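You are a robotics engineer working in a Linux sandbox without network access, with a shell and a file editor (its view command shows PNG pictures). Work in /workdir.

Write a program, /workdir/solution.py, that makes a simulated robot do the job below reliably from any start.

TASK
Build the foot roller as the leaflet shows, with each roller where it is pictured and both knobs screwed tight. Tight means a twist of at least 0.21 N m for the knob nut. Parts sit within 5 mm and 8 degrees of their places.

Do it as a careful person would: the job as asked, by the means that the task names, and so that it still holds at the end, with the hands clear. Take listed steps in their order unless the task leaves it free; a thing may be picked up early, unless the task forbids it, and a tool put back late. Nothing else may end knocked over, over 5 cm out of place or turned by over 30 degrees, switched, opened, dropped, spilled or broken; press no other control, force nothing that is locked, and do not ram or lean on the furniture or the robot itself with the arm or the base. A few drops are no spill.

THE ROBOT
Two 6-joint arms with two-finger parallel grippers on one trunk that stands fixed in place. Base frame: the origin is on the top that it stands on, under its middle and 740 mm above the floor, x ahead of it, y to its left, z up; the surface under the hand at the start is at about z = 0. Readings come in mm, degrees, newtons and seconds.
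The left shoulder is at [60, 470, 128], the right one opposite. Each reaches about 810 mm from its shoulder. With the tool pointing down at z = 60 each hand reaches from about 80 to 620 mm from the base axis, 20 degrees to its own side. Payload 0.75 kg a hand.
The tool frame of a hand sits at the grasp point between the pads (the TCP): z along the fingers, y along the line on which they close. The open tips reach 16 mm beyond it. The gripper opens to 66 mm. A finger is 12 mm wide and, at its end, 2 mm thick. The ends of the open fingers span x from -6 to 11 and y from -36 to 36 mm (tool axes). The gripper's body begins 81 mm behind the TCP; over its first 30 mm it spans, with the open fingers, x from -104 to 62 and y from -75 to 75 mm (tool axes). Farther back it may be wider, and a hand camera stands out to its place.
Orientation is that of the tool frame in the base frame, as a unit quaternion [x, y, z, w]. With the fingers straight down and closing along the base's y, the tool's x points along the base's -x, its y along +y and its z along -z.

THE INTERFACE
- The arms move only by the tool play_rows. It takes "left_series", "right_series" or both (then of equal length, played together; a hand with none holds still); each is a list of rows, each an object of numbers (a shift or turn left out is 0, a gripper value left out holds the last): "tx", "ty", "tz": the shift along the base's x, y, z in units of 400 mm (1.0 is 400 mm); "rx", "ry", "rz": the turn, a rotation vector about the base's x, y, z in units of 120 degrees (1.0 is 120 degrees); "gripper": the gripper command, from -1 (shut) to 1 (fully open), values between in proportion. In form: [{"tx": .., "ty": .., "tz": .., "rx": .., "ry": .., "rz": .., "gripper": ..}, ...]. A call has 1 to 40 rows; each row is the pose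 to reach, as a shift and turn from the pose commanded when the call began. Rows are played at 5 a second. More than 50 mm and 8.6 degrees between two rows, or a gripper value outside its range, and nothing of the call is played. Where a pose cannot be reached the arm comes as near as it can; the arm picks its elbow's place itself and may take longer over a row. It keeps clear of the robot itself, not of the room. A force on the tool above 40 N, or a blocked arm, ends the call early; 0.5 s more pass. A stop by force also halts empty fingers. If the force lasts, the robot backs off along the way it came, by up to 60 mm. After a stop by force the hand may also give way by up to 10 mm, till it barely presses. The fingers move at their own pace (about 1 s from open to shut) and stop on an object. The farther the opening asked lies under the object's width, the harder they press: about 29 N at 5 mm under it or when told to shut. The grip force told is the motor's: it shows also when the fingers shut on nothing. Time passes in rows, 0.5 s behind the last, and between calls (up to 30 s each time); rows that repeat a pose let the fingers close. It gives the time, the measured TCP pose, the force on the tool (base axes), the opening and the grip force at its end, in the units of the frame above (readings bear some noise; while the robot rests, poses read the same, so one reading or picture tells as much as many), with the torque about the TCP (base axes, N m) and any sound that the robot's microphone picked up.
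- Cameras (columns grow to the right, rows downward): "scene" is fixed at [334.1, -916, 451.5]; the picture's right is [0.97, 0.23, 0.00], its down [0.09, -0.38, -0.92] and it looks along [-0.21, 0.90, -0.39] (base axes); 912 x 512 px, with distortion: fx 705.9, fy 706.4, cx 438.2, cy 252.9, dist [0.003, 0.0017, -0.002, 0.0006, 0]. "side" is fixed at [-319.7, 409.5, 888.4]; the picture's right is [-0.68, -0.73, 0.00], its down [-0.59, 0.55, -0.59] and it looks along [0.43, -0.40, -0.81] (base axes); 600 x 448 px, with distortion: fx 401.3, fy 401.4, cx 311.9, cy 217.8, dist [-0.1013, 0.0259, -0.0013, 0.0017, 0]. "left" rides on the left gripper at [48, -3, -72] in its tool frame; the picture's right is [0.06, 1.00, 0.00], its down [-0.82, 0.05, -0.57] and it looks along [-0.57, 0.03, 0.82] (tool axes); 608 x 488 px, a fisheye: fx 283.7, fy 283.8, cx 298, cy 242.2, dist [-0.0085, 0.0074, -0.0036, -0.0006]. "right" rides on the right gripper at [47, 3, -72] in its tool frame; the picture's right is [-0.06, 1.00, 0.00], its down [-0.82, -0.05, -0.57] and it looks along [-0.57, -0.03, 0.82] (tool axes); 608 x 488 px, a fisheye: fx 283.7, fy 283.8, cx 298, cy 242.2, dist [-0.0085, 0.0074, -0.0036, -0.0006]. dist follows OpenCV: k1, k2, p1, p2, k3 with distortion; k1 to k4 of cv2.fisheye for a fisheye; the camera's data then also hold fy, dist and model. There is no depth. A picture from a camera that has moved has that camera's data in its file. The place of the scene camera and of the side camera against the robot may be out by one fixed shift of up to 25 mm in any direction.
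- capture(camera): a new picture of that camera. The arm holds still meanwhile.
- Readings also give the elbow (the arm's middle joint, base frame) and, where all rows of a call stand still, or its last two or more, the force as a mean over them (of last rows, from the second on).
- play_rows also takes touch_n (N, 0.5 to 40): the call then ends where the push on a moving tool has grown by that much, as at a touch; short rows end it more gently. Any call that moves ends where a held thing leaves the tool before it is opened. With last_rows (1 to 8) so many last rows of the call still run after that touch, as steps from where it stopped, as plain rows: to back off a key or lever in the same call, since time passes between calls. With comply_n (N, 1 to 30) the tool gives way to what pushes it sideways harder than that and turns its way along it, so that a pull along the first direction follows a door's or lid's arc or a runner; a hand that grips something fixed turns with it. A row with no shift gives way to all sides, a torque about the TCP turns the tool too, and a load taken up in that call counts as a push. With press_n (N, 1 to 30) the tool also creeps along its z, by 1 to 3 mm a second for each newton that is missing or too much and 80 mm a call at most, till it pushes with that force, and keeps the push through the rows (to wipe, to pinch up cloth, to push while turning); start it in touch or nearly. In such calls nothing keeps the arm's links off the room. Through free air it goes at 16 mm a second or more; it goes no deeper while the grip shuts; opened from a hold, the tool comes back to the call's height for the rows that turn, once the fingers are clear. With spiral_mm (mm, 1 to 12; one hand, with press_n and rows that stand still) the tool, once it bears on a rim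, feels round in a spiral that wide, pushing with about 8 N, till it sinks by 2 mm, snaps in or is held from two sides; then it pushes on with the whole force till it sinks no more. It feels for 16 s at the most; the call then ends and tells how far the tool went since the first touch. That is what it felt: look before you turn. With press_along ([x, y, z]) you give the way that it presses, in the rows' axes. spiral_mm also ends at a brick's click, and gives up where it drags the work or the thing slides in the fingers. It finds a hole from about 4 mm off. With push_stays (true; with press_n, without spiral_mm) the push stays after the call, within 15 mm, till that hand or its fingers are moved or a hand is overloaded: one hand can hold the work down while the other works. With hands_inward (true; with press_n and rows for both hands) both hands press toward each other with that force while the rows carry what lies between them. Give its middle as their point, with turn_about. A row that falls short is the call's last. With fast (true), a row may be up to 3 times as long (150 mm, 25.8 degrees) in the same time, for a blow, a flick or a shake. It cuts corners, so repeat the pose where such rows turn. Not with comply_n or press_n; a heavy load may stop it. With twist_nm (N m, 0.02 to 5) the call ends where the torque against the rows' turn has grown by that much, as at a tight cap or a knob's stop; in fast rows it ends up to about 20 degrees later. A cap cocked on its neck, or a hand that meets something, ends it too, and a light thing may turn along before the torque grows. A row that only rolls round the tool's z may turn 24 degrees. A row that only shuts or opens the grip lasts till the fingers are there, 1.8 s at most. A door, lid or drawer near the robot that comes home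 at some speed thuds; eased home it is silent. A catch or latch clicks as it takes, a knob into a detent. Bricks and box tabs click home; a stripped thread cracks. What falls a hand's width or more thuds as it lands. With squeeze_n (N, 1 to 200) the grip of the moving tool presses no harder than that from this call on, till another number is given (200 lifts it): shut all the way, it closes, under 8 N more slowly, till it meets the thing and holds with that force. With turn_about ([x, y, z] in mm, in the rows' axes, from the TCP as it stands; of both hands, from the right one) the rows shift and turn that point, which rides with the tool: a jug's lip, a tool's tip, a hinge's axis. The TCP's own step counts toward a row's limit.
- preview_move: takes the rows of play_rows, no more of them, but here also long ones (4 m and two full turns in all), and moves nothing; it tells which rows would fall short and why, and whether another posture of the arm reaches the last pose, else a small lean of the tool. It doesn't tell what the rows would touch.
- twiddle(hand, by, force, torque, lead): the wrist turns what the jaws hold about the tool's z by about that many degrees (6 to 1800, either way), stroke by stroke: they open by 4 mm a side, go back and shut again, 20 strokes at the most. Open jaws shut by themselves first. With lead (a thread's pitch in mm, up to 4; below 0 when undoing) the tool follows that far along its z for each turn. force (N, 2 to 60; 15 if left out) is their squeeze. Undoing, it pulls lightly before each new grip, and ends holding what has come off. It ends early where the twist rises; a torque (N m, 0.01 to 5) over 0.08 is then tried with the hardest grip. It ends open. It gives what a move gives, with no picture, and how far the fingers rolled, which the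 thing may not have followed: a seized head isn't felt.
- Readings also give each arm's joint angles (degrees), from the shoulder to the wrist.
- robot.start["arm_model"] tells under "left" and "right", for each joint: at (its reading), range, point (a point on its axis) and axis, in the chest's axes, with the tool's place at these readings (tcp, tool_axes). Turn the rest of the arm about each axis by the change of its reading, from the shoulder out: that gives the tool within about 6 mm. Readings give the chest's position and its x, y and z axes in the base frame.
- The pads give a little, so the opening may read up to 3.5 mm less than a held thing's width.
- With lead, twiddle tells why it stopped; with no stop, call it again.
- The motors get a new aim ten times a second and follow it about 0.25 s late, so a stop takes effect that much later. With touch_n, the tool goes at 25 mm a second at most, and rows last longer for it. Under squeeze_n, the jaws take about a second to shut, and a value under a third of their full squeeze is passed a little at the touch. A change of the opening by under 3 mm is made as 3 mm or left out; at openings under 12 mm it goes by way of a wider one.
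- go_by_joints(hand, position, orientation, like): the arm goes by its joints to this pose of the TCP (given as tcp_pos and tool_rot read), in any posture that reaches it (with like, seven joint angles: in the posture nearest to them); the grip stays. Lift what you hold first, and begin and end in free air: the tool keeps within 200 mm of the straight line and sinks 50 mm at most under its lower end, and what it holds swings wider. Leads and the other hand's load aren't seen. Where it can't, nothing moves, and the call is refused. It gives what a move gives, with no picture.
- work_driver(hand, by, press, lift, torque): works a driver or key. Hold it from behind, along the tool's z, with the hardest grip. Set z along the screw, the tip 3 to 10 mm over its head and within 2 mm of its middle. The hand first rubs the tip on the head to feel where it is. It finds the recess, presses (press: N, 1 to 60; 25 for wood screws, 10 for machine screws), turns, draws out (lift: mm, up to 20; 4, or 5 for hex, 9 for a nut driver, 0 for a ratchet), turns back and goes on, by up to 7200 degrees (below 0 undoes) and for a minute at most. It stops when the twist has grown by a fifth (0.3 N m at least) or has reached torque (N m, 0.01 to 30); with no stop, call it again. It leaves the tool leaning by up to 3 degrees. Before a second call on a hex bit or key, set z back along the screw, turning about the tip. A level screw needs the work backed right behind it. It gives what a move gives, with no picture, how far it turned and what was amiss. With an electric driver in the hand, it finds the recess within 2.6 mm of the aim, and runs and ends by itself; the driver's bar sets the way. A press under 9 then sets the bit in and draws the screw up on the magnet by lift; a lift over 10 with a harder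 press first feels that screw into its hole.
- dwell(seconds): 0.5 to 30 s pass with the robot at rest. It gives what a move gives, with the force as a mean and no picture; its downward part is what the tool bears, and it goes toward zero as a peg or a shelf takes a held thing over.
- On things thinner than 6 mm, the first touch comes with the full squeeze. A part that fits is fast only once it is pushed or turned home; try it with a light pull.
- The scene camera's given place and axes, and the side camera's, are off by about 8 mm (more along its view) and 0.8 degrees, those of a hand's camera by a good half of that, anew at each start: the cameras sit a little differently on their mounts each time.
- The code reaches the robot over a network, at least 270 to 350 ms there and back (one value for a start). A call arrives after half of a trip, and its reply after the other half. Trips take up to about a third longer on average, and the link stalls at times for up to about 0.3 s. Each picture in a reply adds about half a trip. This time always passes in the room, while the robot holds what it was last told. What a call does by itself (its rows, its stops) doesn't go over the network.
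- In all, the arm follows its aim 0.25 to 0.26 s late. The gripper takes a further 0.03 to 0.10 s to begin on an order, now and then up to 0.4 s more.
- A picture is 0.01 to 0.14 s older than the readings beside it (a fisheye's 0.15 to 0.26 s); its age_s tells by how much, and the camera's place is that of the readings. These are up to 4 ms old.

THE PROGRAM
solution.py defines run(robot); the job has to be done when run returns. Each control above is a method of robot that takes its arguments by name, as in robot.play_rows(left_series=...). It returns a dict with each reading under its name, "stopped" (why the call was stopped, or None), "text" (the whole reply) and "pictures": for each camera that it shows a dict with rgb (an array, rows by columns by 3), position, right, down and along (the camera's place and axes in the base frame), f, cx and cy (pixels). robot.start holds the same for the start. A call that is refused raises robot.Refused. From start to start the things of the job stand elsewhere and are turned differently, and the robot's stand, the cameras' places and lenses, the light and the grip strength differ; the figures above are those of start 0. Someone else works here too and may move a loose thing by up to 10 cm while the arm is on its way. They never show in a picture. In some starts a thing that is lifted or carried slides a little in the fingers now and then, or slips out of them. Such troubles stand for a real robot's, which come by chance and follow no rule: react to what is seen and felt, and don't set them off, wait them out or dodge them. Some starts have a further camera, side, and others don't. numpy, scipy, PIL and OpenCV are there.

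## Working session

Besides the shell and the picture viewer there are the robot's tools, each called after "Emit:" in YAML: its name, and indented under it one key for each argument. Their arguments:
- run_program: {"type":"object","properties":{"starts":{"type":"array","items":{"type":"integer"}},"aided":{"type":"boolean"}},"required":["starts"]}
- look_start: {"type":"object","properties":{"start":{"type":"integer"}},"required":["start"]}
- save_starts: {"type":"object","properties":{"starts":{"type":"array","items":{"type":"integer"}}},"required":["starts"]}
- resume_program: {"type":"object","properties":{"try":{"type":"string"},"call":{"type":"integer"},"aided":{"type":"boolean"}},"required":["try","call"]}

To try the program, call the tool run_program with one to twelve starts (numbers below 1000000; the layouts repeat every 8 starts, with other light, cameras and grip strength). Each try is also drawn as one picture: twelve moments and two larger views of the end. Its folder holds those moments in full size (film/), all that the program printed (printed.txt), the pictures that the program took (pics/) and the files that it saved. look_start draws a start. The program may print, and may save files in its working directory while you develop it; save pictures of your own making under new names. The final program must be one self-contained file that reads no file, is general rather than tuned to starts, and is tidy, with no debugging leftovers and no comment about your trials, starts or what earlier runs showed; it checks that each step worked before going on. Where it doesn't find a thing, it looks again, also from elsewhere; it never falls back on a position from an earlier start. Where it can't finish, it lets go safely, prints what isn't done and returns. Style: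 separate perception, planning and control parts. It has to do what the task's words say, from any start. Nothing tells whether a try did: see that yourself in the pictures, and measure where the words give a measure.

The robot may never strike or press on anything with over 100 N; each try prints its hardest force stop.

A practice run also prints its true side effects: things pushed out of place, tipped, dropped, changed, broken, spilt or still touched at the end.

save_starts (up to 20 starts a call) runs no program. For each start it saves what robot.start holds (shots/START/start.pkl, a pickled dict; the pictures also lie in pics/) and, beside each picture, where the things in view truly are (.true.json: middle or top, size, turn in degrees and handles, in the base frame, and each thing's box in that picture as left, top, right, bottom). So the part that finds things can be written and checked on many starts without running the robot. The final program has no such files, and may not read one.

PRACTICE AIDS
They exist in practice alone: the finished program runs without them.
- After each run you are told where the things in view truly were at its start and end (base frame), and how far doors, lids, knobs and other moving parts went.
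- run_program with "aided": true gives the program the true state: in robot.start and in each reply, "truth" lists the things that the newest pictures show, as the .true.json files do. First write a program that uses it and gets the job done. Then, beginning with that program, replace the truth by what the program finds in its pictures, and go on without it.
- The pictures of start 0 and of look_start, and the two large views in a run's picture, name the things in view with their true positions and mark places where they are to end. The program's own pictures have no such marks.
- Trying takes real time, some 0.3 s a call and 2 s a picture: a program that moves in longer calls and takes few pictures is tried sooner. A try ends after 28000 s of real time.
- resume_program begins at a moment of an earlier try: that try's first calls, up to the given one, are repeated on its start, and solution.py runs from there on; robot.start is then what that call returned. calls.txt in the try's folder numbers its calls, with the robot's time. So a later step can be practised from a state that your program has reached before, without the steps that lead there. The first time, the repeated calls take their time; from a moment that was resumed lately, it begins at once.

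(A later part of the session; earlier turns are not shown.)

```bash
cd /workdir; wc -l src/*.py; cat src/a_geometry.py src/b_parts.py
```

```text
  201 src/a_geometry.py
  157 src/b_parts.py
  103 src/c_camera.py
  129 src/d_calib.py
  173 src/e_fit.py
  133 src/f_find.py
  121 src/g_scene.py
  294 src/h_plan.py
  152 src/m_arm.py
  301 src/p_job.py
 1764 total
"""Builds the foot roller: axles, rollers, top cheek and knob nuts, in the leaflet's order.

Lengths are in mm and angles in degrees.  Poses are 4 x 4 matrices in the base frame.
"""
import itertools
from collections import Counter
from dataclasses import dataclass, replace
from functools import cached_property

import cv2
import numpy as np
from scipy import ndimage, sparse
from scipy.sparse.csgraph import connected_components, dijkstra
from scipy.spatial.transform import Rotation

# ======================================================================================
# Geometry
# ======================================================================================

UP = np.array([0.0, 0.0, 1.0])
inv = np.linalg.inv
norm = np.linalg.norm


def shift(x, y, z):
    pose = np.eye(4)
    pose[:3, 3] = x, y, z
    return pose


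def turn(axis, angle):
    """Turn about the x, y or z axis (0, 1 or 2)."""
    c, s = np.cos(np.radians(angle)), np.sin(np.radians(angle))
    i, j = (axis + 1) % 3, (axis + 2) % 3
    pose = np.eye(4)
    pose[i, i], pose[i, j], pose[j, i], pose[j, j] = c, -s, s, c
    return pose


def from_vector(v):
    """Pose from a shift and a rotation vector."""
    pose = shift(*v[:3])
    pose[:3, :3] = cv2.Rodrigues(np.radians(np.asarray(v[3:6], float)))[0]
    return pose


def difference(a, b):
    """Shift and rotation vector, in base axes, that lead from pose a to pose b."""
    spin = Rotation.from_matrix(b[:3, :3] @ a[:3, :3].T).as_rotvec(degrees=True)
    return np.r_[b[:3, 3] - a[:3, 3], spin]


def moved(pose, v):
    """The pose after a shift and a turn about its own origin, both in base axes."""
    out = from_vector(v)
    out[:3, :3] = out[:3, :3] @ pose[:3, :3]
    out[:3, 3] += pose[:3, 3]
    return out


def raised(pose, height):
    return shift(0, 0, height) @ pose


def apply(pose, points):
    return np.asarray(points, float) @ pose[:3, :3].T + pose[:3, 3]


def unit(v):
    v = np.asarray(v, float)
    return v / (norm(v, axis=-1, keepdims=True) + 1e-12)


def wrap(angle, period=360.0):
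    return (angle + period / 2) % period - period / 2


def heading(v):
    return np.degrees(np.arctan2(v[1], v[0]))


def angle_between(a, b):
    return np.degrees(np.arccos(np.clip(unit(a) @ unit(b), -1, 1)))


def standing(x, y, yaw=0.0, z=0.0):
    return shift(x, y, z) @ turn(2, yaw)


def swing(a, b):
    """Rotation vector of the shortest turn that takes direction a to direction b."""
    return unit(np.cross(a, b)) * angle_between(a, b)


# ======================================================================================
# Arm kinematics
# ======================================================================================

HANDS = ("left", "right")
UPPER_ARM, ELBOW_OFFSET, FOREARM, HAND_LENGTH = 300.0, 60.0, 300.0, 199.8
JOINT_AXES = (2, 1, 1, 0, 1, 2)
JOINT_LOW = np.array([-172.0, -100.0, 16.0, -170.0, -102.0, -172.0])
JOINT_HIGH = np.array([172.0, 67.0, 175.0, 170.0, 123.5, 172.0])


class Kinematics:
    """One arm, as its readings describe it and as it truly is.

    The errors are a small shift and turn before each of the six joints and before the camera.
    """

    def __init__(self, shoulder, mount):
        self.shoulder = np.asarray(shoulder, float)
        self.mount = mount
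        self.links = [shift(*shoulder), np.eye(4), shift(ELBOW_OFFSET, 0, UPPER_ARM) @ turn(1, -90),
                      shift(FOREARM, 0, 0), np.eye(4), turn(1, 90)]
        self.spread = np.tile([0.4, 0.4, 0.4, 0.12, 0.12, 0.12], (7, 1))
        self.spread[0] = 2.0, 2.0, 0.4, 0.25, 0.25, 0.25
        self.spread[range(6), np.add(JOINT_AXES, 3)] = 1.5, 0.7, 0.7, 3.5, 2.5, 4.0
        self.spread[6] = 6.0, 6.0, 6.0, 0.35, 0.35, 0.35
        self.set_errors(np.zeros((7, 6)))

    def set_errors(self, errors):
        self.errors = errors
        self.true_links = [link @ from_vector(e) for link, e in zip(self.links, errors)]
        self.true_mount = self.mount @ from_vector(errors[6])

    @staticmethod
    def _chain(links, q):
        pose, joints = np.eye(4), []
        for link, axis, angle in zip(links, JOINT_AXES, q):
            joints.append(pose @ link)
            pose = joints[-1] @ turn(axis, angle)
        return joints, pose @ shift(0, 0, HAND_LENGTH)

    def read_tool(self, q):
        return self._chain(self.links, q)[1]

    def tool(self, q):
        return self._chain(self.true_links, q)[1]

    def camera(self, q):
        return self.tool(q) @ self.true_mount

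    def frames(self, q):
        """True poses of the six joints and of the camera."""
        joints, tool = self._chain(self.true_links, q)
        return joints + [tool @ self.true_mount]

    def jacobian(self, q, point):
        """Shift of a point that rides on the tool, and the tool's turn, per degree of each joint."""
        joints = self.frames(q)[:6]
        axes = np.array([f[:3, a] for f, a in zip(joints, JOINT_AXES)])
        levers = point - np.array([f[:3, 3] for f in joints])
        return np.c_[np.radians(np.cross(axes, levers)), axes].T

    def error_jacobian(self, q):
        """Shift and turn of the camera per unit of each error."""
        frames = self.frames(q)
        out = np.zeros((6, 7, 6))
        for k, f in enumerate(frames):
            out[:3, k, :3] = out[3:, k, 3:] = f[:3, :3]
            out[:3, k, 3:] = np.radians(np.cross(f[:3, :3].T, frames[6][:3, 3] - f[:3, 3])).T
        return out.reshape(6, -1)

    def read_joints(self, pose):
        """Joint angles at which the tool reads as this pose; None if it is out of reach."""
        wrist = pose[:3, 3] - HAND_LENGTH * pose[:3, 2] - self.shoulder
        span, upper = norm(wrist), np.hypot(UPPER_ARM, ELBOW_OFFSET)
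        if not 20 < span < upper + FOREARM:
            return None
        bend = np.arctan2(ELBOW_OFFSET, UPPER_ARM)
        lift = np.arccos((upper ** 2 + span ** 2 - FOREARM ** 2) / (2 * upper * span))
        fold = np.arccos((upper ** 2 + FOREARM ** 2 - span ** 2) / (2 * upper * FOREARM))
        arm = np.degrees([np.arctan2(wrist[1], wrist[0]),
                          np.arctan2(norm(wrist[:2]), wrist[2]) - lift - bend, np.pi - fold + bend])
        rest = (turn(2, arm[0]) @ turn(1, arm[1] + arm[2] - 90)).T @ pose
        roll = heading([-rest[2, 2], rest[1, 2]])
        pitch = np.degrees(np.arccos(np.clip(rest[0, 2], -1, 1)))
        rest = (turn(0, roll) @ turn(1, pitch + 90)).T @ rest
        return np.r_[arm, roll, pitch, heading(rest[:2, 0])]

    def joints(self, pose, rounds=3):
        """Joint angles that truly put the tool at this pose; None if it is out of reach."""
        offsets = self.errors[range(6), np.add(JOINT_AXES, 3)]
        aim = pose
        for k in range(rounds):
            q = self.read_joints(aim)
            if q is None:
                return None
            q = q - offsets
            if k < rounds - 1:
                aim = aim @ inv(self.tool(q)) @ pose
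        return q


def pointing_down(point, yaw, lean=0.0, roll=0.0):
    """Tool pose with the camera looking toward yaw and the fingers leaning that way by lean."""
    return shift(*point) @ turn(2, yaw) @ turn(0, roll) @ turn(1, 180 - lean)


# ======================================================================================
# The kit and its leaflet
# ======================================================================================


@dataclass(frozen=True)
class Piece:
    """A convex solid: a core rectangle, grown by a radius, between two heights."""

    radius: float
    low: float
    high: float
    centre: tuple = (0.0, 0.0)
    core: tuple = (0.0, 0.0)
    colour: str = "steel"
    bevel: float = 0.0
    rough: float = 0.1
    corners: int = 32

    @cached_property
    def points(self):
        angles = (np.arange(self.corners) + 0.5) * 2 * np.pi / self.corners
        ring = np.c_[np.cos(angles), np.sin(angles)]
        levels = ((self.bevel, self.low), (0, self.low + self.bevel),
                  (0, self.high - self.bevel), (self.bevel, self.high))
        return np.concatenate([np.c_[self.centre + np.sign(ring) * self.core + ring * (self.radius - cut),
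                                     np.full(len(ring), z)] for cut, z in levels])


@dataclass(frozen=True)
class Hole:
    """The countersunk mouth of a hole, facing up (1) or down (-1)."""

    centre: tuple
    radius: float
    mouth: float
    facing: int = 1


@dataclass(frozen=True, eq=False)
class Kind:
    """A kind of thing: its width in the grip, and the turns (axis, angle) that it may fall over by."""

    name: str
    pieces: tuple
    holes: tuple = ()
    width: float = 0.0
    tumbles: tuple = ()

    @property
    def height(self):
        return max(piece.high for piece in self.pieces)

    @property
    def colour(self):
        return self.pieces[0].colour


@dataclass(eq=False)
class Thing:
    """A thing in the room.  Its origin is the middle of its foot as it stands upright."""

    kind: Kind
    pose: np.ndarray
    carrier: "Thing" = None

    @property
    def foot(self):
        return self.pose[:3, 3]

    @property
    def axis(self):
        return self.pose[:3, 2]

    @property
    def middle(self):
        return self.foot + self.axis * self.kind.height / 2

    @property
    def top(self):
        return self.foot + self.axis * self.kind.height


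def roller(name, colour, height, radius, rough):
    return Kind(name, (Piece(radius, 0, height, colour=colour, bevel=2.7, rough=rough),),
                (Hole((0, 0, height), 6.55, 8.1), Hole((0, 0, 0), 6.55, 8.1, -1)), 37.0, ((1, 90),))


# In the axes of the frame and of the cheek, the green label faces -y and x runs from left to right.
SOCKETS = ((-51.8, 8.7), (0.0, 8.7), (51.8, 8.7))
STUDS = ((-96.7, -6.1), (96.7, -6.1))
RACK_SOCKETS = ((-46.0, 0.0), (0.0, 0.0), (46.0, 0.0))
SOCKET_FLOOR, BOARD_TOP, SHOULDER, STUD_TOP = 5.0, 20.0, 131.0, 163.0

BOARD = Piece(10.7, 0, BOARD_TOP, core=(103.9, 13.2), colour="wood", bevel=0.8)
FRAME = Kind("frame", (BOARD, *(Piece(6, BOARD_TOP, SHOULDER, at, bevel=0.5) for at in STUDS),
                       *(Piece(3, SHOULDER, STUD_TOP, at, bevel=0.7) for at in STUDS)),
             tuple(Hole((*at, BOARD_TOP), 6.3, 8.0) for at in SOCKETS))
CHEEK = Kind("top cheek", (BOARD,), (*(Hole((*at, BOARD_TOP), 3.3, 5.3) for at in STUDS),
                                     *(Hole((*at, 0), 3.3, 5.3, -1) for at in STUDS),
                                     *(Hole((*at, 0), 6.3, 8.0, -1) for at in SOCKETS)),
             48.0, ((0, 180), (0, 90), (0, -90)))
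RACK = Kind("rack", (Piece(4, 0, 28, core=(66, 20), colour="yellow", bevel=1.0),))
AXLE = Kind("axle", (Piece(6, 0, 136, bevel=2.0),), (Hole((0, 0, 136), 4, 4), Hole((0, 0, 0), 4, 4, -1)),
            12.0, ((1, 90),))
NUT = Kind("knob nut", (Piece(16.5, 12, 25.4, colour="grey", bevel=2.2, rough=0.5, corners=6),
                        Piece(8.25, 0, 12, colour="grey")), (), 28.0, ((1, 180), (1, 90), (1, 64)))
RIBBED = roller("ribbed roller", "wood", 27, 18.6, 0.4)
KNOBBED = roller("knobbed roller", "brown", 27, 17.9, 0.9)
LONG = roller("long roller", "red", 54, 18.3, 0.4)
ROLLERS = (RIBBED, KNOBBED, LONG)
LEAFLET = Kind("leaflet", (Piece(0.5, -1, 0, (0, 149), (209.5, 148.5), rough=0.5, corners=4),))
LEAFLET_SLOPE = 60.0
LAID_OUT = {FRAME: 1, RACK: 1, CHEEK: 1, RIBBED: 4, KNOBBED: 4, LONG: 2, NUT: 2}

# Steps 3 to 6 of the leaflet: which roller goes on which axle (left, middle, right).
ROLLER_STEPS = (((0, RIBBED), (1, LONG), (2, KNOBBED)), ((0, KNOBBED), (2, RIBBED)),
                ((0, RIBBED), (1, LONG), (2, KNOBBED)), ((0, KNOBBED), (2, RIBBED)))


class Solids:
    """The pieces of several things, for asking about distances and lines of sight."""

    def __init__(self, things):
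        pairs = [(thing, piece) for thing in things for piece in thing.kind.pieces]
        self.frames = np.array([inv(t.pose @ shift(*p.centre, (p.low + p.high) / 2)) for t, p in pairs])
        self.core = np.array([p.core for _, p in pairs])[:, None]
        self.radius = np.array([p.radius for _, p in pairs])[:, None]
        self.half = np.array([(p.high - p.low) / 2 for _, p in pairs])[:, None]

    def _local(self, points):
        return points @ self.frames[:, :3, :3].transpose(0, 2, 1) + self.frames[:, None, :3, 3]

    def distance(self, points):
        """Each point's distance from the nearest piece; below zero inside one."""
        local = np.abs(self._local(points))
        flat = np.maximum(local[..., :2] - self.core, 0)
        side, over = np.hypot(flat[..., 0], flat[..., 1]) - self.radius, local[..., 2] - self.half
        return (np.hypot(np.maximum(side, 0), np.maximum(over, 0))
                + np.minimum(np.maximum(side, over), 0)).min(0)

    def hide(self, points, eye, margin):
        """For each piece, grown by a margin, the points that it hides from the eye."""
        start = self._local(points)
        way = self._local(eye[None]) - start + 1e-9
        radius = self.radius + margin
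        box = np.concatenate([self.core + radius[..., None], self.half[..., None] + margin], axis=-1)
        one, two = (-box - start) / way, (box - start) / way
        enter, leave = np.minimum(one, two).max(-1).clip(0), np.maximum(one, two).min(-1).clip(None, 1)
        nearest = np.clip(-(start * way)[..., :2].sum(-1) / (way ** 2)[..., :2].sum(-1), enter, leave)
        inside = False
        for share in (nearest, (enter + leave) / 2):
            flat = np.abs(start + way * share[..., None])[..., :2] - self.core
            inside = inside | (norm(np.maximum(flat, 0), axis=-1) < radius)
        return inside & (enter < leave)
```

```bash
cd /workdir; cat src/c_camera.py src/d_calib.py src/e_fit.py
```

```text
# ======================================================================================
# Perception: pictures
# ======================================================================================

# A finger as two convex parts, each given by sections (z, least x, most x, thickness) in tool axes.
FINGER = (((16, -6, 6, 2), (-45, -20, 23.5, 19)), ((-45, -22, 23.5, 45), (-81, -22, 26, 45)))
FIELD_OF_VIEW = 58.5


def silhouette(points, eye):
    """The corners, in order, of the outline of a convex set of points as seen from the eye."""
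    rays = unit(points - eye)
    middle = unit(rays.max(0) + rays.min(0))
    side = unit(np.cross(middle, np.eye(3)[np.abs(middle).argmin()]))
    flat = rays @ np.c_[side, np.cross(middle, side)] / np.maximum(rays @ middle, 0.02)[:, None]
    return points[cv2.convexHull(flat.astype(np.float32), returnPoints=False)[:, 0]]


def disc(radius):
    return cv2.getStructuringElement(cv2.MORPH_ELLIPSE, (2 * radius + 1,) * 2)


class View:
    """A picture from a hand camera, with the arm's joint angles at which it was taken."""

    def __init__(self, picture, hand, kinematics, opening):
        self.rgb = np.ascontiguousarray(picture["rgb"])
        self.focal = np.array([picture["f"], picture["fy"]])
        self.centre = np.array([picture["cx"], picture["cy"]])
        self.lens = np.r_[np.asarray(picture["dist"], float)[::-1], 1.0]
        self.hand, self.kinematics, self.opening = hand, kinematics, opening
        self.q = kinematics.read_joints(stated_camera(picture) @ inv(kinematics.mount))
        self.update()

    def update(self):
        self.pose = self.kinematics.camera(self.q)
        self.tool = self.kinematics.tool(self.q)
        vars(self).pop("free", None)

    @cached_property
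    def free(self):
        """Mask of the pixels that show the room rather than the fingers or the lens's rim."""
        mask = np.zeros(self.rgb.shape[:2], np.uint8)
        radius = int(np.radians(FIELD_OF_VIEW) * self.focal[0])
        cv2.circle(mask, self.centre.astype(int), radius, 1, -1)
        mask[:2] = mask[:, :2] = mask[:, -2:] = mask[-50:] = 0
        for side, sections in itertools.product((-1, 1), FINGER):
            corners = [(x, side * (self.opening / 2 + y), z)
                       for z, *span, thick in sections for x in span for y in (0, thick)]
            corners = silhouette(apply(self.tool, corners), self.eye)
            outline = np.linspace(corners, np.roll(corners, -1, axis=0), 8, axis=1).reshape(-1, 3)
            cv2.fillPoly(mask, [self.project(outline).round().astype(np.int32)], 0)
        return cv2.erode(mask, disc(3))

    @property
    def eye(self):
        return self.pose[:3, 3]

    def project_local(self, p):
        radius = np.hypot(p[..., 0], p[..., 1]) + 1e-12
        angle = np.arctan2(radius, p[..., 2])
        scale = angle * np.polyval(self.lens, np.minimum(angle, 1.5) ** 2) / radius
        return p[..., :2] * scale[..., None] * self.focal + self.centre

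    def project(self, points):
        return self.project_local((np.asarray(points, float) - self.eye) @ self.pose[:3, :3])

    def local_rays(self, pixels):
        flat = (np.asarray(pixels, float) - self.centre) / self.focal
        angle = bent = norm(flat, axis=-1, keepdims=True) + 1e-12
        for _ in range(5):
            angle = bent / np.polyval(self.lens, angle ** 2)
        return np.concatenate([flat / bent * np.sin(angle), np.cos(angle)], axis=-1)

    def rays(self, pixels):
        return self.local_rays(pixels) @ self.pose[:3, :3].T

    def on_level(self, pixels, z):
        """Where the rays through these pixels meet the level plane at height z."""
        rays = self.rays(pixels)
        return self.eye + rays * (z - self.eye[2]) / np.minimum(rays[..., 2:], -1e-3)


def stated_camera(picture):
    left, _, right = np.linalg.svd(np.array([picture[k] for k in ("right", "down", "along")]).T)
    pose = shift(*picture["position"])
    pose[:3, :3] = left @ right
    return pose


def stated_tool(reply, hand):
    pose = shift(*reply[hand + "_tcp_pos"])
    pose[:3, :3] = Rotation.from_quat(reply[hand + "_tool_rot"]).as_matrix()
    return pose


def make_kinematics(start, hand):
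    model = start["arm_model"][hand]
    shoulder = np.add(model["point"][1], np.round(start["chest position"]))
    tool = stated_tool(start, hand)
    return Kinematics(shoulder, inv(tool) @ stated_camera(start["pictures"][hand]))


# ======================================================================================
# Perception: calibration of both arms from their own pictures
# ======================================================================================


class Calibration:
    """Fits the arms' errors so that picture features seen from many poses meet in space."""

    PIXEL_NOISE = 0.35

    def __init__(self, kinematics):
        self.kinematics = kinematics
        self.sift = cv2.SIFT_create(1500, contrastThreshold=0.015, enable_precise_upscale=True)
        self.views, self.features, self.matches = [], [], {}

    def add(self, view):
        grey = cv2.cvtColor(view.rgb, cv2.COLOR_RGB2GRAY)
        free = cv2.erode(view.free, disc(10))
        keys, codes = self.sift.detectAndCompute(grey, free)
        small = [k for k, key in enumerate(keys) if key.size < 12]
        if len(small) < 30:
            return
        pixels = np.array([keys[k].pt for k in small])
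        codes = np.sqrt(codes[small] / codes[small].sum(1, keepdims=True))
        self.views.append(view)
        self.features.append((pixels, view.local_rays(pixels), codes))
        last = len(self.views) - 1
        for other in range(last):
            self._match(last, other)

    def _match(self, i, j):
        likeness = self.features[i][2] @ self.features[j][2].T
        rows, best = np.arange(len(likeness)), likeness.argmax(1)
        mutual, first = likeness.argmax(0)[best] == rows, likeness[rows, best]
        likeness[rows, best] = 0
        a = np.flatnonzero(mutual & (1 - first < 0.62 * (1 - likeness.max(1))))
        if len(a) >= 8:
            self.matches[i, j] = a, best[a]

    def _pair_misses(self, i, j, a, b):
        """How far, in pixels, matched rays are from meeting, and whether they meet in front."""
        one, two = self.views[i], self.views[j]
        u = self.features[i][1][a] @ one.pose[:3, :3].T
        v = self.features[j][1][b] @ two.pose[:3, :3].T
        base = unit(two.eye - one.eye)
        side_u, side_v = np.cross(base, u), np.cross(base, v)
        miss = np.abs((side_u * v).sum(1)) / np.hypot(norm(side_u, axis=1), norm(side_v, axis=1))
        spread = np.arccos(v @ base) - np.arccos(u @ base)
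        return np.maximum(miss, -spread) * one.focal[0]

    def _tracks(self, gate, across):
        """Observations (view, point, ray) of features that at least three views share."""
        first = np.cumsum([0] + [len(f[0]) for f in self.features])
        pairs = [np.zeros((2, 0), int)]
        for (i, j), (a, b) in self.matches.items():
            if across or self.views[i].hand == self.views[j].hand:
                good = self._pair_misses(i, j, a, b) < gate
                pairs.append(np.array([first[i] + a[good], first[j] + b[good]]))
        pairs = np.concatenate(pairs, axis=1)
        graph = sparse.coo_matrix((np.ones(pairs.shape[1]), pairs), (first[-1], first[-1]))
        label = connected_components(graph, directed=False)[1]
        view = np.repeat(np.arange(len(self.views)), np.diff(first))
        size = np.bincount(label)
        distinct = np.bincount(np.unique(label * len(self.views) + view) // len(self.views))
        keep = ((size >= 3) & (distinct == size))[label]
        rays = np.concatenate([f[1] for f in self.features])
        return view[keep], np.unique(label[keep], return_inverse=True)[1], rays[keep]

    def _step(self, view, point, local, trust, scale):
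        """One Gauss-Newton step with the points eliminated; gives each observation's miss."""
        poses = np.array([v.pose for v in self.views])
        eyes, rays = poses[view, :3, 3], np.einsum("nij,nj->ni", poses[view, :3, :3], local)
        across = np.eye(3) - rays[:, :, None] * rays[:, None]
        gather = sparse.csr_matrix((np.ones(len(point)), (point, np.arange(len(point)))))
        focal, depth = self.views[0].focal[0], np.full(len(point), 400.0)
        for _ in range(3):
            blocks = across * (trust / depth ** 2)[:, None, None]
            solid = inv((gather @ blocks.reshape(-1, 9)).reshape(-1, 3, 3) + 1e-16 * np.eye(3))
            places = np.einsum("nij,nj->ni", solid, gather @ np.einsum("nij,nj->ni", blocks, eyes))
            levers = places[point] - eyes
            ahead = (levers * rays).sum(1)
            depth = np.clip(ahead, 120, 5000)
            gaps = np.einsum("nij,nj->ni", across, levers)
            miss = np.where(ahead > 120, norm(gaps, axis=1) * focal / depth, 300.0)
            trust = 1 / (1 + (miss / scale) ** 2) ** 2
        count = self.kinematics[HANDS[0]].errors.size
        chain = np.zeros((len(self.views), 6, 2, count))
        for k, v in enumerate(self.views):
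            chain[k, :, HANDS.index(v.hand)] = v.kinematics.error_jacobian(v.q)
        chain = chain.reshape(-1, 2 * count)
        spins = np.radians(np.cross(levers[:, None], np.eye(3))).transpose(0, 2, 1)
        slopes = across @ np.concatenate([np.broadcast_to(-np.eye(3), spins.shape), spins], axis=2)
        weight = (np.sqrt(trust) * focal / depth / max(self.PIXEL_NOISE, scale / 3))[:, None, None]
        rows = np.arange(len(point) + 1)
        by_view = sparse.bsr_matrix((slopes * weight, view, rows), (3 * len(point), 6 * len(poses)))
        by_point = sparse.bsr_matrix((across * weight, point, rows))
        solid = (gather @ (across * weight ** 2).reshape(-1, 9)).reshape(-1, 3, 3)
        diagonal = np.arange(len(solid) + 1)
        soft = sparse.bsr_matrix((inv(solid + 1e-9 * np.eye(3)), diagonal[:-1], diagonal))
        mixed, gaps = by_view.T @ by_point, (gaps * weight[:, 0]).ravel()
        matrix = (by_view.T @ by_view - mixed @ soft @ mixed.T).toarray()
        pull = by_view.T @ gaps - mixed @ (soft @ (by_point.T @ gaps))
        # Each view may also lie a little beside what its readings tell.
        chain = np.c_[chain, np.eye(len(chain))]
        spread = np.concatenate([self.kinematics[h].spread.ravel() for h in HANDS]
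                                + [[0.15, 0.15, 0.15, 0.02, 0.02, 0.02]] * len(poses))
        errors = np.concatenate([self.kinematics[h].errors.ravel() for h in HANDS]
                                + [np.zeros(6 * len(poses))])
        errors = errors - np.linalg.solve(chain.T @ matrix @ chain + np.diag(spread ** -2.0),
                                          chain.T @ pull + errors / spread ** 2)
        for k, hand in enumerate(HANDS):
            self.kinematics[hand].set_errors(errors[k * count:(k + 1) * count].reshape(7, 6))
        for v in self.views:
            v.update()
        return miss, trust

    def solve(self):
        """Fit from coarse to fine; True if the rays of both cameras then meet well."""
        for gate, scales in ((45, (20, 14, 10, 7, 5)), (10, (5, 3, 2)), (2.5, (2, 1.5, 1.2, 1.2))):
            view, point, local = self._tracks(gate, across=gate < 20)
            if len(view) < 200:
                return False
            trust = np.ones(len(view))
            for scale in scales:
                miss, trust = self._step(view, point, local, trust, scale)
        hands = np.array([v.hand for v in self.views])[view]
        return all(np.sum(miss[hands == h] < 1) > max(300, 0.5 * np.sum(hands == h)) for h in HANDS)


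# ======================================================================================
# Perception: fitting a thing's outline to pictures
# ======================================================================================

# Mean and spread of log(red / green), log(green / blue) and log(green).
COLOURS = {"table": ((-0.18, 0.03, 5.0), (0.05, 0.04, 0.35)),
           "wood": ((0.12, 0.22, 5.25), (0.08, 0.09, 0.33)),
           "yellow": ((0.26, 0.58, 5.05), (0.08, 0.11, 0.3)),
           "brown": ((0.36, 0.23, 4.45), (0.09, 0.08, 0.45)),
           "red": ((0.72, 0.33, 4.5), (0.13, 0.1, 0.45)),
           "grey": ((0.0, 0.0, 4.35), (0.05, 0.05, 0.35)),
           "steel": ((0.0, 0.01, 5.35), (0.06, 0.05, 0.22)),
           "green": ((-0.8, 0.3, 4.5), (0.25, 0.1, 0.45))}
COLOUR_NAMES = list(COLOURS)


def likeness(rgb):
    """For each pixel, the share that each known colour has in explaining it."""
    log = np.log(np.asarray(rgb, np.float32) + 8)
    features = log[..., 0] - log[..., 1], log[..., 1] - log[..., 2], log[..., 1]
    shares = np.array([(1 + sum(((f - m) / s) ** 2 for f, m, s in zip(features, *colour)) / 6) ** -4
                       for colour in COLOURS.values()])
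    return dict(zip(COLOURS, shares / shares.sum(0)))


def sample(image, pixels):
    pixels = np.asarray(pixels, np.float32)
    grid = pixels.reshape(len(pixels), -1, 2)
    return cv2.remap(image, grid, None, cv2.INTER_LINEAR).reshape(pixels.shape[:-1] + image.shape[2:])


def outlines(thing, view):
    """Closed curves along which the picture should show edges: points, piece, colour, roughness."""
    for number, piece in enumerate(thing.kind.pieces):
        corners = silhouette(apply(thing.pose, piece.points), view.eye)
        dense = np.linspace(corners, np.roll(corners, -1, axis=0), 6, axis=1).reshape(-1, 3)
        run = np.r_[0, np.cumsum(norm(np.diff(view.project(dense), axis=0), axis=1))]
        stops = np.linspace(0, run[-1], int(np.clip(run[-1] / 3, 16, 260)), endpoint=False)
        yield np.array([np.interp(stops, run, c) for c in dense.T]).T, number, piece.colour, piece.rough
    eye = apply(inv(thing.pose), view.eye)
    for hole in thing.kind.holes:
        sight = eye - hole.centre
        steep, scale = hole.facing * unit(sight)[2], view.focal[0] / norm(sight)
        radii = {hole.radius} if steep > 0.45 else set()
        if steep > 0.2 and (hole.mouth - hole.radius) * scale > 3.5:
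            radii.add(hole.mouth)
        for radius in radii:
            count = int(np.clip(3 * radius * scale, 10, 50))
            angles = np.arange(count) * 2 * np.pi / count
            ring = np.c_[radius * np.cos(angles), radius * np.sin(angles),
                         np.full(count, 0.8 * hole.facing * (radius - hole.mouth))]
            yield apply(thing.pose, ring + hole.centre), 0, "hole", 0.15


class Edges:
    """The edges that one picture shows near a thing's expected outline."""

    def __init__(self, thing, view, others, frame, spread, reach):
        curves = list(outlines(thing, view))
        sizes = [len(curve[0]) for curve in curves]
        points = np.concatenate([curve[0] for curve in curves])
        owners, colours, rough = (np.repeat([c[k] for c in curves], sizes) for k in (1, 2, 3))
        pixels, normals = view.project(points), []
        for loop in np.split(pixels, np.cumsum(sizes)[:-1]):
            normal = unit(np.roll(loop, -1, axis=0) - np.roll(loop, 1, axis=0))[:, ::-1] * (1, -1)
            normals.append(normal * np.sign(np.sum(normal * (loop - loop.mean(0)))))
        toward = unit(view.eye - points)
        hidden = Solids([thing]).hide(points + toward, view.eye, 0.0)
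        hidden[owners, np.arange(len(owners))] = False
        seen = (sample(view.free, pixels) > 0) & ~hidden.any(0)
        if others is not None:
            seen &= ~others.hide(points + 2 * toward, view.eye, 0.6).any(0)
        self.count = seen.sum()
        if not self.count:
            return
        points, self.pixels, self.normals = points[seen], pixels[seen], np.concatenate(normals)[seen]
        local = apply(inv(frame), points)
        self.slopes = np.stack([((view.project(apply(frame @ from_vector(v), local)) - self.pixels)
                                 * self.normals).sum(1) * 100 for v in np.diag(spread) / 100], axis=1)
        self.blur = np.hypot(0.7, rough[seen] * view.focal[0] / norm(points - view.eye, axis=1))
        width = int(np.clip(reach * norm(self.slopes, axis=1).max(), 0, 40) + 3 * self.blur.max()) + 5
        self._find(view, colours[seen], np.arange(-width, width + 1))

    def _find(self, view, colours, steps):
        """Along each normal, keep the likeliest edges: where they lie and what they are worth."""
        grid = self.pixels[:, None] + self.normals[:, None] * steps[:, None]
        along = self.normals[:, None, ::-1] * (1, -1)
        strips = np.mean([sample(view.rgb, grid + along * k) for k in range(-2, 3)], axis=0)
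        change = ndimage.gaussian_filter1d(strips, 0.7, axis=1, order=1)
        change = norm(change @ [[0.33, 1.2, 0.0], [0.34, -1.2, 1.0], [0.33, 0.0, -1.0]], axis=-1)
        worth = change / (change + 0.018 * (ndimage.uniform_filter1d(strips.mean(-1), 5, axis=1) + 40))
        for colour, share in likeness(strips).items():
            mine = colours == colour
            if colour != "steel" and mine.any():
                inside, outside = np.roll(share[mine], 2, axis=1), np.roll(share[mine], -3, axis=1)
                worth[mine] *= (0.3 + 0.7 * inside) * (1 - 0.5 * outside)
        before, after = np.roll(change, 1, axis=1), np.roll(change, -1, axis=1)
        worth *= (change > before) & (change >= after) & (sample(view.free, grid) > 0)
        worth[:, :2] = worth[:, -3:] = 0
        places = steps + np.clip((after - before) / (4 * change - 2 * before - 2 * after + 1e-6), -1, 1)
        best = np.argsort(-worth, axis=1)[:, :10]
        self.places, self.worth = (np.take_along_axis(a, best, axis=1) for a in (places, worth))


@dataclass
class Fit:
    """A fitted pose; support is the share of the outline that the pictures bear out."""

    pose: np.ndarray
    support: float = 0.0
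    count: int = 0


def search(slopes, places, worth, blur):
    """The change of pose, in units of its spread, that lays most outline points on edges."""
    chance = np.random.default_rng(0)
    few = chance.permutation(len(slopes))[:350]
    slopes, places, worth, blur = slopes[few], places[few], worth[few], blur[few]
    steps, rows = np.arange(-100, 101, dtype=np.float32) / 2, np.arange(len(few))[:, None]

    def table(widening):
        gaps = (steps - places[..., None].astype(np.float32)) / np.hypot(blur, widening)[:, None, None]
        return (worth[..., None] / (1 + gaps ** 2 / 2)).max(1)

    def scores(trials, values):
        columns = np.clip(2 * slopes @ trials.T + 100.5, 0, 200).astype(int)
        return values[rows, columns].sum(0) - 0.4 * (trials ** 2).sum(1)

    active = norm(slopes, axis=0) > 0
    leaders = np.zeros((1, 6))
    for scatter in (1.2, 0.45, 0.2):
        values = table(0.12 * scatter * norm(slopes, axis=1))
        trials = np.r_[leaders, leaders[chance.integers(len(leaders), size=700)]
                       + scatter * active * chance.normal(size=(700, 6))]
        leaders = trials[np.argsort(-scores(trials, values))[:12]]
    best, values = leaders[0], table(0.5)
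    strengths, ways = np.linalg.eigh(slopes.T @ slopes)
    for way in list(ways.T[strengths > 1e-6][::-1]) * 2:
        trials = best + np.linspace(-1, 1, 61)[:, None] ** 3 * 2.5 * way
        best = trials[scores(trials, values).argmax()]
    return best


def fit(thing, views, spread, others=(), frame=None):
    """Lay a thing's outline on the pictures' edges.

    The spread tells how far it may be shifted along and turned about the axes of the frame, which
    by default are the base's, at the thing's middle.  The others may hide parts of it.
    """
    frame = shift(*thing.middle) if frame is None else frame
    others = [other for other in others if other is not thing]
    others = Solids(others) if others else None
    spread, change, pose = np.asarray(spread, float), np.zeros(6), thing.pose
    for reach in (2.5, 0.3, 0.0):
        found = [Edges(replace(thing, pose=pose), view, others, frame @ shift(*(change * spread)[:3]),
                       spread, reach) for view in views]
        found = [edges for edges in found if edges.count]
        if sum(edges.count for edges in found) < 12:
            return Fit(thing.pose)
        slopes, places, worth, blur = (np.concatenate([getattr(edges, name) for edges in found])
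                                       for name in ("slopes", "places", "worth", "blur"))
        step = search(slopes, places, worth, blur) if reach > 1 else np.zeros(6)
        for widening in (1.6, 1.3, 1.0, 1.0):
            gaps = places - (slopes @ step)[:, None]
            near = worth * np.exp(-0.25 * (gaps / (widening * blur[:, None])) ** 2)
            weight = near * worth / (near.sum(1, keepdims=True) + 0.15) / (1.5 * blur[:, None]) ** 2
            step += np.linalg.solve(slopes.T * weight.sum(1) @ slopes + np.eye(6),
                                    slopes.T @ (weight * gaps).sum(1) - change - step)
        change += step
        pose = frame @ from_vector(change * spread) @ inv(frame) @ thing.pose
    return Fit(pose, near.max(1).mean(), len(near))
```

```bash
cd /workdir; cat src/f_find.py src/g_scene.py
```

```text
# ======================================================================================
# Perception: finding things on the table
# ======================================================================================

CELL = 3.0
WELL_SEEN = 0.47


def best_views(views, point, count):
    """The nearest views that have this point in free sight."""
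    views = [v for v in views if sample(v.free, v.project(point)[None])[0]]
    return sorted(views, key=lambda v: norm(v.eye - point))[:count]


def resting(kind, axis=0, angle=0.0):
    """Pose of a thing that lies on the table, turned so, with its middle over the origin."""
    if kind is LEAFLET:
        return raised(turn(0, LEAFLET_SLOPE), 6)
    pose = turn(axis, angle) @ shift(0, 0, -kind.height / 2)
    return raised(pose, -min(apply(pose, piece.points)[:, 2].min() for piece in kind.pieces))


def colour_share(thing, views, others):
    """How much of a thing's main piece has its colour in the pictures; nan if it is out of sight."""
    piece = thing.kind.pieces[0]
    middle = piece.points.mean(0)
    points = apply(thing.pose, middle + (piece.points - middle) * 0.7)
    others = [other for other in others if other is not thing]
    shares = []
    for view in views:
        pixels = view.project(points)
        seen = sample(view.free, pixels) > 0
        if others:
            seen &= ~Solids(others).hide(points, view.eye, -1.0).any(0)
        colours = likeness(sample(view.rgb, pixels))
        shares.extend((1 - colours["table"] if piece.colour == "steel" else colours[piece.colour])[seen])
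    return np.mean(shares) if len(shares) > len(points) / 4 else np.nan


def label_lead(board, views):
    """How much greener a board is where its label should be than on its other side."""
    sides = []
    for side in (-1, 1):
        points = apply(board.pose, [(x, 24 * side, 10) for x in (-12, 0, 12)])
        facing = [v for v in views if side * unit(v.eye - points[1]) @ board.pose[:3, 1] > 0.15]
        shares = [likeness(sample(v.rgb, v.project(points))) for v in best_views(facing, points[1], 5)]
        sides.append(np.mean([share["green"] + share["table"] for share in shares] or [0.5]))
    return sides[0] - sides[1]


class Overhead:
    """The table from above, pieced together from several views."""

    def __init__(self, views):
        self.views, self.levels = views, {}
        self.grid = np.stack(np.meshgrid(np.arange(-260, 560, CELL), np.arange(-620, 620, CELL),
                                         indexing="ij"), axis=-1).astype(np.float32)

    def colours(self, z):
        """Likeness maps of the median colour on a level plane near height z."""
        z = min((4, 22, 46), key=lambda level: abs(level - z))
        if z not in self.levels:
            points = np.dstack([self.grid, np.full(self.grid.shape[:2], z)])
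            stack = np.full((len(self.views),) + points.shape, 255, np.uint8)
            count = np.zeros(points.shape[:2], int)
            for layer, view in zip(stack, self.views):
                pixels = view.project(points)
                seen = (sample(view.free, pixels) > 0) & (norm(points - view.eye, axis=2) < 1.8 * view.eye[2])
                layer[seen] = sample(view.rgb, pixels)[seen]
                count += seen
            median = np.take_along_axis(np.sort(stack, axis=0), count[None, ..., None] // 2, axis=0)[0]
            self.levels[z] = {name: share * (count > 0) for name, share in likeness(median).items()}
        return self.levels[z]

    def guesses(self, kind, rest, count, taken, around=None):
        """Poses at which a patch of the kind's colour has the shape of its main piece."""
        piece = kind.pieces[0]
        corners = apply(rest, piece.points)
        level = 7.5 if kind is LEAFLET else corners[:, 2].mean()
        share = self.colours(1.7 * level)[piece.colour].astype(np.float32)
        size = int(norm(corners[:, :2], axis=1).max() / CELL) + 5
        patch = np.dstack([*np.mgrid[-size:size + 1, -size:size + 1] * CELL, np.full((2 * size + 1,) * 2, level)])
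        is_round = piece.core == (0, 0) and abs(rest[2, 2]) > 0.9
        yaws = [0.0] if is_round else np.linspace(0, 180, 6 + size // 2, endpoint=False)
        scores = []
        for yaw in yaws:
            solid = Solids([Thing(Kind("", (piece,)), turn(2, yaw) @ rest)])
            distance = solid.distance(patch.reshape(-1, 3)).reshape(patch.shape[:2])
            inside, ring = distance < 1.5, (distance > 5) & (distance < 11)
            scores.append(cv2.filter2D(share, -1, inside / inside.sum() - ring / ring.sum()))
        best = np.max(scores, axis=0)
        peaks = np.argwhere((best == ndimage.maximum_filter(best, 9)) & (best > 0.12))
        poses = []
        for i, j in sorted(peaks, key=lambda peak: -best[tuple(peak)]):
            spot = np.r_[self.grid[i, j], level]
            if len(poses) == count:
                break
            if ((around is None or norm(spot[:2] - around[0][:2]) < around[1])
                    and not (taken and Solids(taken).distance(spot[None])[0] < 4)):
                poses.append(standing(*spot[:2], yaws[np.argmax([s[i, j] for s in scores])]))
        flips = (0,) if is_round or kind in ROLLERS + (AXLE, RACK) else (0, 180)
        return [pose @ turn(2, flip) @ rest for pose in poses for flip in flips]

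    def find(self, kinds, known, fallen=False, around=None):
        """Things of these kinds that are not known yet, the best borne out first."""
        found = []
        for kind, wanted in kinds.items():
            for tumble in ((0, 0),) * (kind is not AXLE) + kind.tumbles * fallen:
                for pose in self.guesses(kind, resting(kind, *tumble), wanted + 3, known, around):
                    thing = Thing(kind, pose)
                    found.append((self.confirm(thing, known), thing))
        chosen = []
        for support, thing in sorted(found, key=lambda pair: -pair[0]):
            core = apply(thing.pose, thing.kind.pieces[0].points.mean(0))
            if (support > WELL_SEEN and sum(t.kind is thing.kind for t in chosen) < kinds[thing.kind]
                    and not (chosen and Solids(chosen).distance(core[None])[0] < 8)):
                chosen.append(thing)
        return chosen

    def confirm(self, thing, known):
        """Fit a guessed thing to the views that show it best; gives the support."""
        views = best_views(self.views, apply(thing.pose, thing.kind.pieces[0].points.mean(0)), 7)
        spin = np.degrees(6 / norm(thing.kind.pieces[0].points, axis=1).max())
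        if thing.kind in ROLLERS and thing.axis[2] > 0.9:
            spin = 0.0
        for share in (1.0, 0.4):
            result = fit(thing, views, np.multiply((4, 4, 1.2, 0, 0, spin), share), known)
            thing.pose = result.pose
        if result.count < 30 or not colour_share(thing, views, known) > 0.35:
            return 0.0
        return result.support + (0.15 * label_lead(thing, self.views) if thing.kind in (FRAME, CHEEK) else 0)


# ======================================================================================
# Perception: keeping track of the things
# ======================================================================================


class Scene:
    """What is known of the things on the table, on the frame and in the hand."""

    def __init__(self):
        self.things = []
        self.missing = Counter(LAID_OUT)

    def all_of(self, kind):
        return [thing for thing in self.things if thing.kind is kind]

    @property
    def frame(self):
        return self.all_of(FRAME)[0]

    def unused(self, kind):
        return [thing for thing in self.all_of(kind) if thing.carrier is not self.frame]

    def move(self, thing, pose):
        change = pose @ inv(thing.pose)
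        for other in self.things:
            if thing in (other, other.carrier):
                other.pose = change @ other.pose

    def lose(self, thing):
        self.things.remove(thing)
        self.missing[thing.kind] += 1

    def take_stock(self, views, fallen):
        """Find what is missing."""
        overhead = Overhead(views)
        if not fallen and not self.all_of(LEAFLET):
            self.things += overhead.find({LEAFLET: 1}, self.things)
        for thing in overhead.find(+self.missing, self.things, fallen):
            self.things.append(thing)
            self.missing[thing.kind] -= 1
            if thing.kind is RACK:
                self.things += [Thing(AXLE, thing.pose @ shift(*at, SOCKET_FLOOR), thing) for at in RACK_SOCKETS]

    def track(self, thing, views, play=2.5):
        """Measure a thing on the table anew, near its known place; False if it is not seen there."""
        size = norm(thing.kind.pieces[0].points, axis=1).max()
        spin = 0.0 if thing.kind in ROLLERS and thing.axis[2] > 0.9 else np.degrees(play / size)
        result = fit(thing, views, (play, play, 0.5, 0, 0, spin), self.things)
        seen = result.count >= 20 and result.support > WELL_SEEN
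        if seen and not colour_share(replace(thing, pose=result.pose), views, self.beside(thing)) < 0.3:
            self.move(thing, result.pose)
            return True
        return False

    def beside(self, thing):
        return [other for other in self.things if other is not thing]

    def relocate(self, stand, views):
        """Find the frame or the rack again after it was moved, with all that it carries."""
        known = [thing for thing in self.things if stand not in (thing, thing.carrier)]
        start, best = stand.pose, Fit(stand.pose, WELL_SEEN)
        for pose in Overhead(views).guesses(stand.kind, resting(stand.kind), 6, known, (stand.foot, 160)):
            if pose[:3, 0] @ start[:3, 0] < 0:
                pose = pose @ turn(2, 180)
            self.move(stand, raised(pose, start[2, 3]))
            for play in (8, 4, 2):
                result = fit(stand, best_views(views, stand.foot, 6), (play, play, 0, 0, 0, play / 2), self.things)
                self.move(stand, result.pose)
            if result.count > 80 and result.support > best.support:
                best = result
        self.move(stand, best.pose)
        return best.count > 0

    def review(self, views):
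        """Strike off the loose things whose places are seen to be empty, and find what is missing."""
        for thing in list(self.things):
            near = [v for v in best_views(views, thing.middle, 5) if norm(v.eye - thing.foot) < 1.6 * v.eye[2]]
            if thing.carrier or thing.kind is LEAFLET or not near:
                continue
            if thing.kind in (FRAME, RACK):
                result = fit(thing, near, (2, 2, 0.5, 0, 0, 1), self.things)
                if result.count > 80 and result.support < WELL_SEEN:
                    self.relocate(thing, views)
            elif colour_share(thing, near, self.things) < 0.45 and not self.track(thing, near):
                self.lose(thing)
        if +self.missing:
            self.take_stock(views, fallen=True)

    def track_axle(self, axle, views):
        """Measure how an axle leans in its socket."""
        pivot = axle.foot + axle.axis * 8
        upright = replace(axle, pose=shift(*pivot - 8 * UP))
        result = fit(upright, views, (0.2, 0.2, 0.2, 1.2, 1.2, 0), self.beside(axle), shift(*pivot))
        if result.count >= 15 and result.support > 0.35:
            axle.pose = result.pose
            return True
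        return False

    def track_held(self, thing, view):
        """Measure how a thing sits in the fingers; it may have slid down or swung between them."""
        pivot = standing(*view.tool[:2, 3], heading(view.tool[:3, 1]) - 90, view.tool[2, 3])
        others = self.beside(thing)

        def attempt(pose):
            return fit(replace(thing, pose=pose), [view], (1.2, 0.7, 2.5, 0.7, 1.5, 0.7), others, pivot)

        best = attempt(thing.pose)
        slides = np.arange(-7, thing.top[2] - pivot[2, 3] + 16, 7)
        for swings in ((0,), (-10, 10), (-20, 20, -35, 35)):
            tries = [attempt(pivot @ turn(1, angle) @ shift(0, 0, -slide) @ inv(pivot) @ thing.pose)
                     for slide in slides for angle in swings]
            rival = attempt(max(tries + [best], key=lambda result: result.support).pose)
            if rival.support > best.support + 0.02:
                best = rival
            if best.support > 0.55:
                break
        if best.support > 0.42:
            thing.pose = best.pose
        return best.support > 0.42
```

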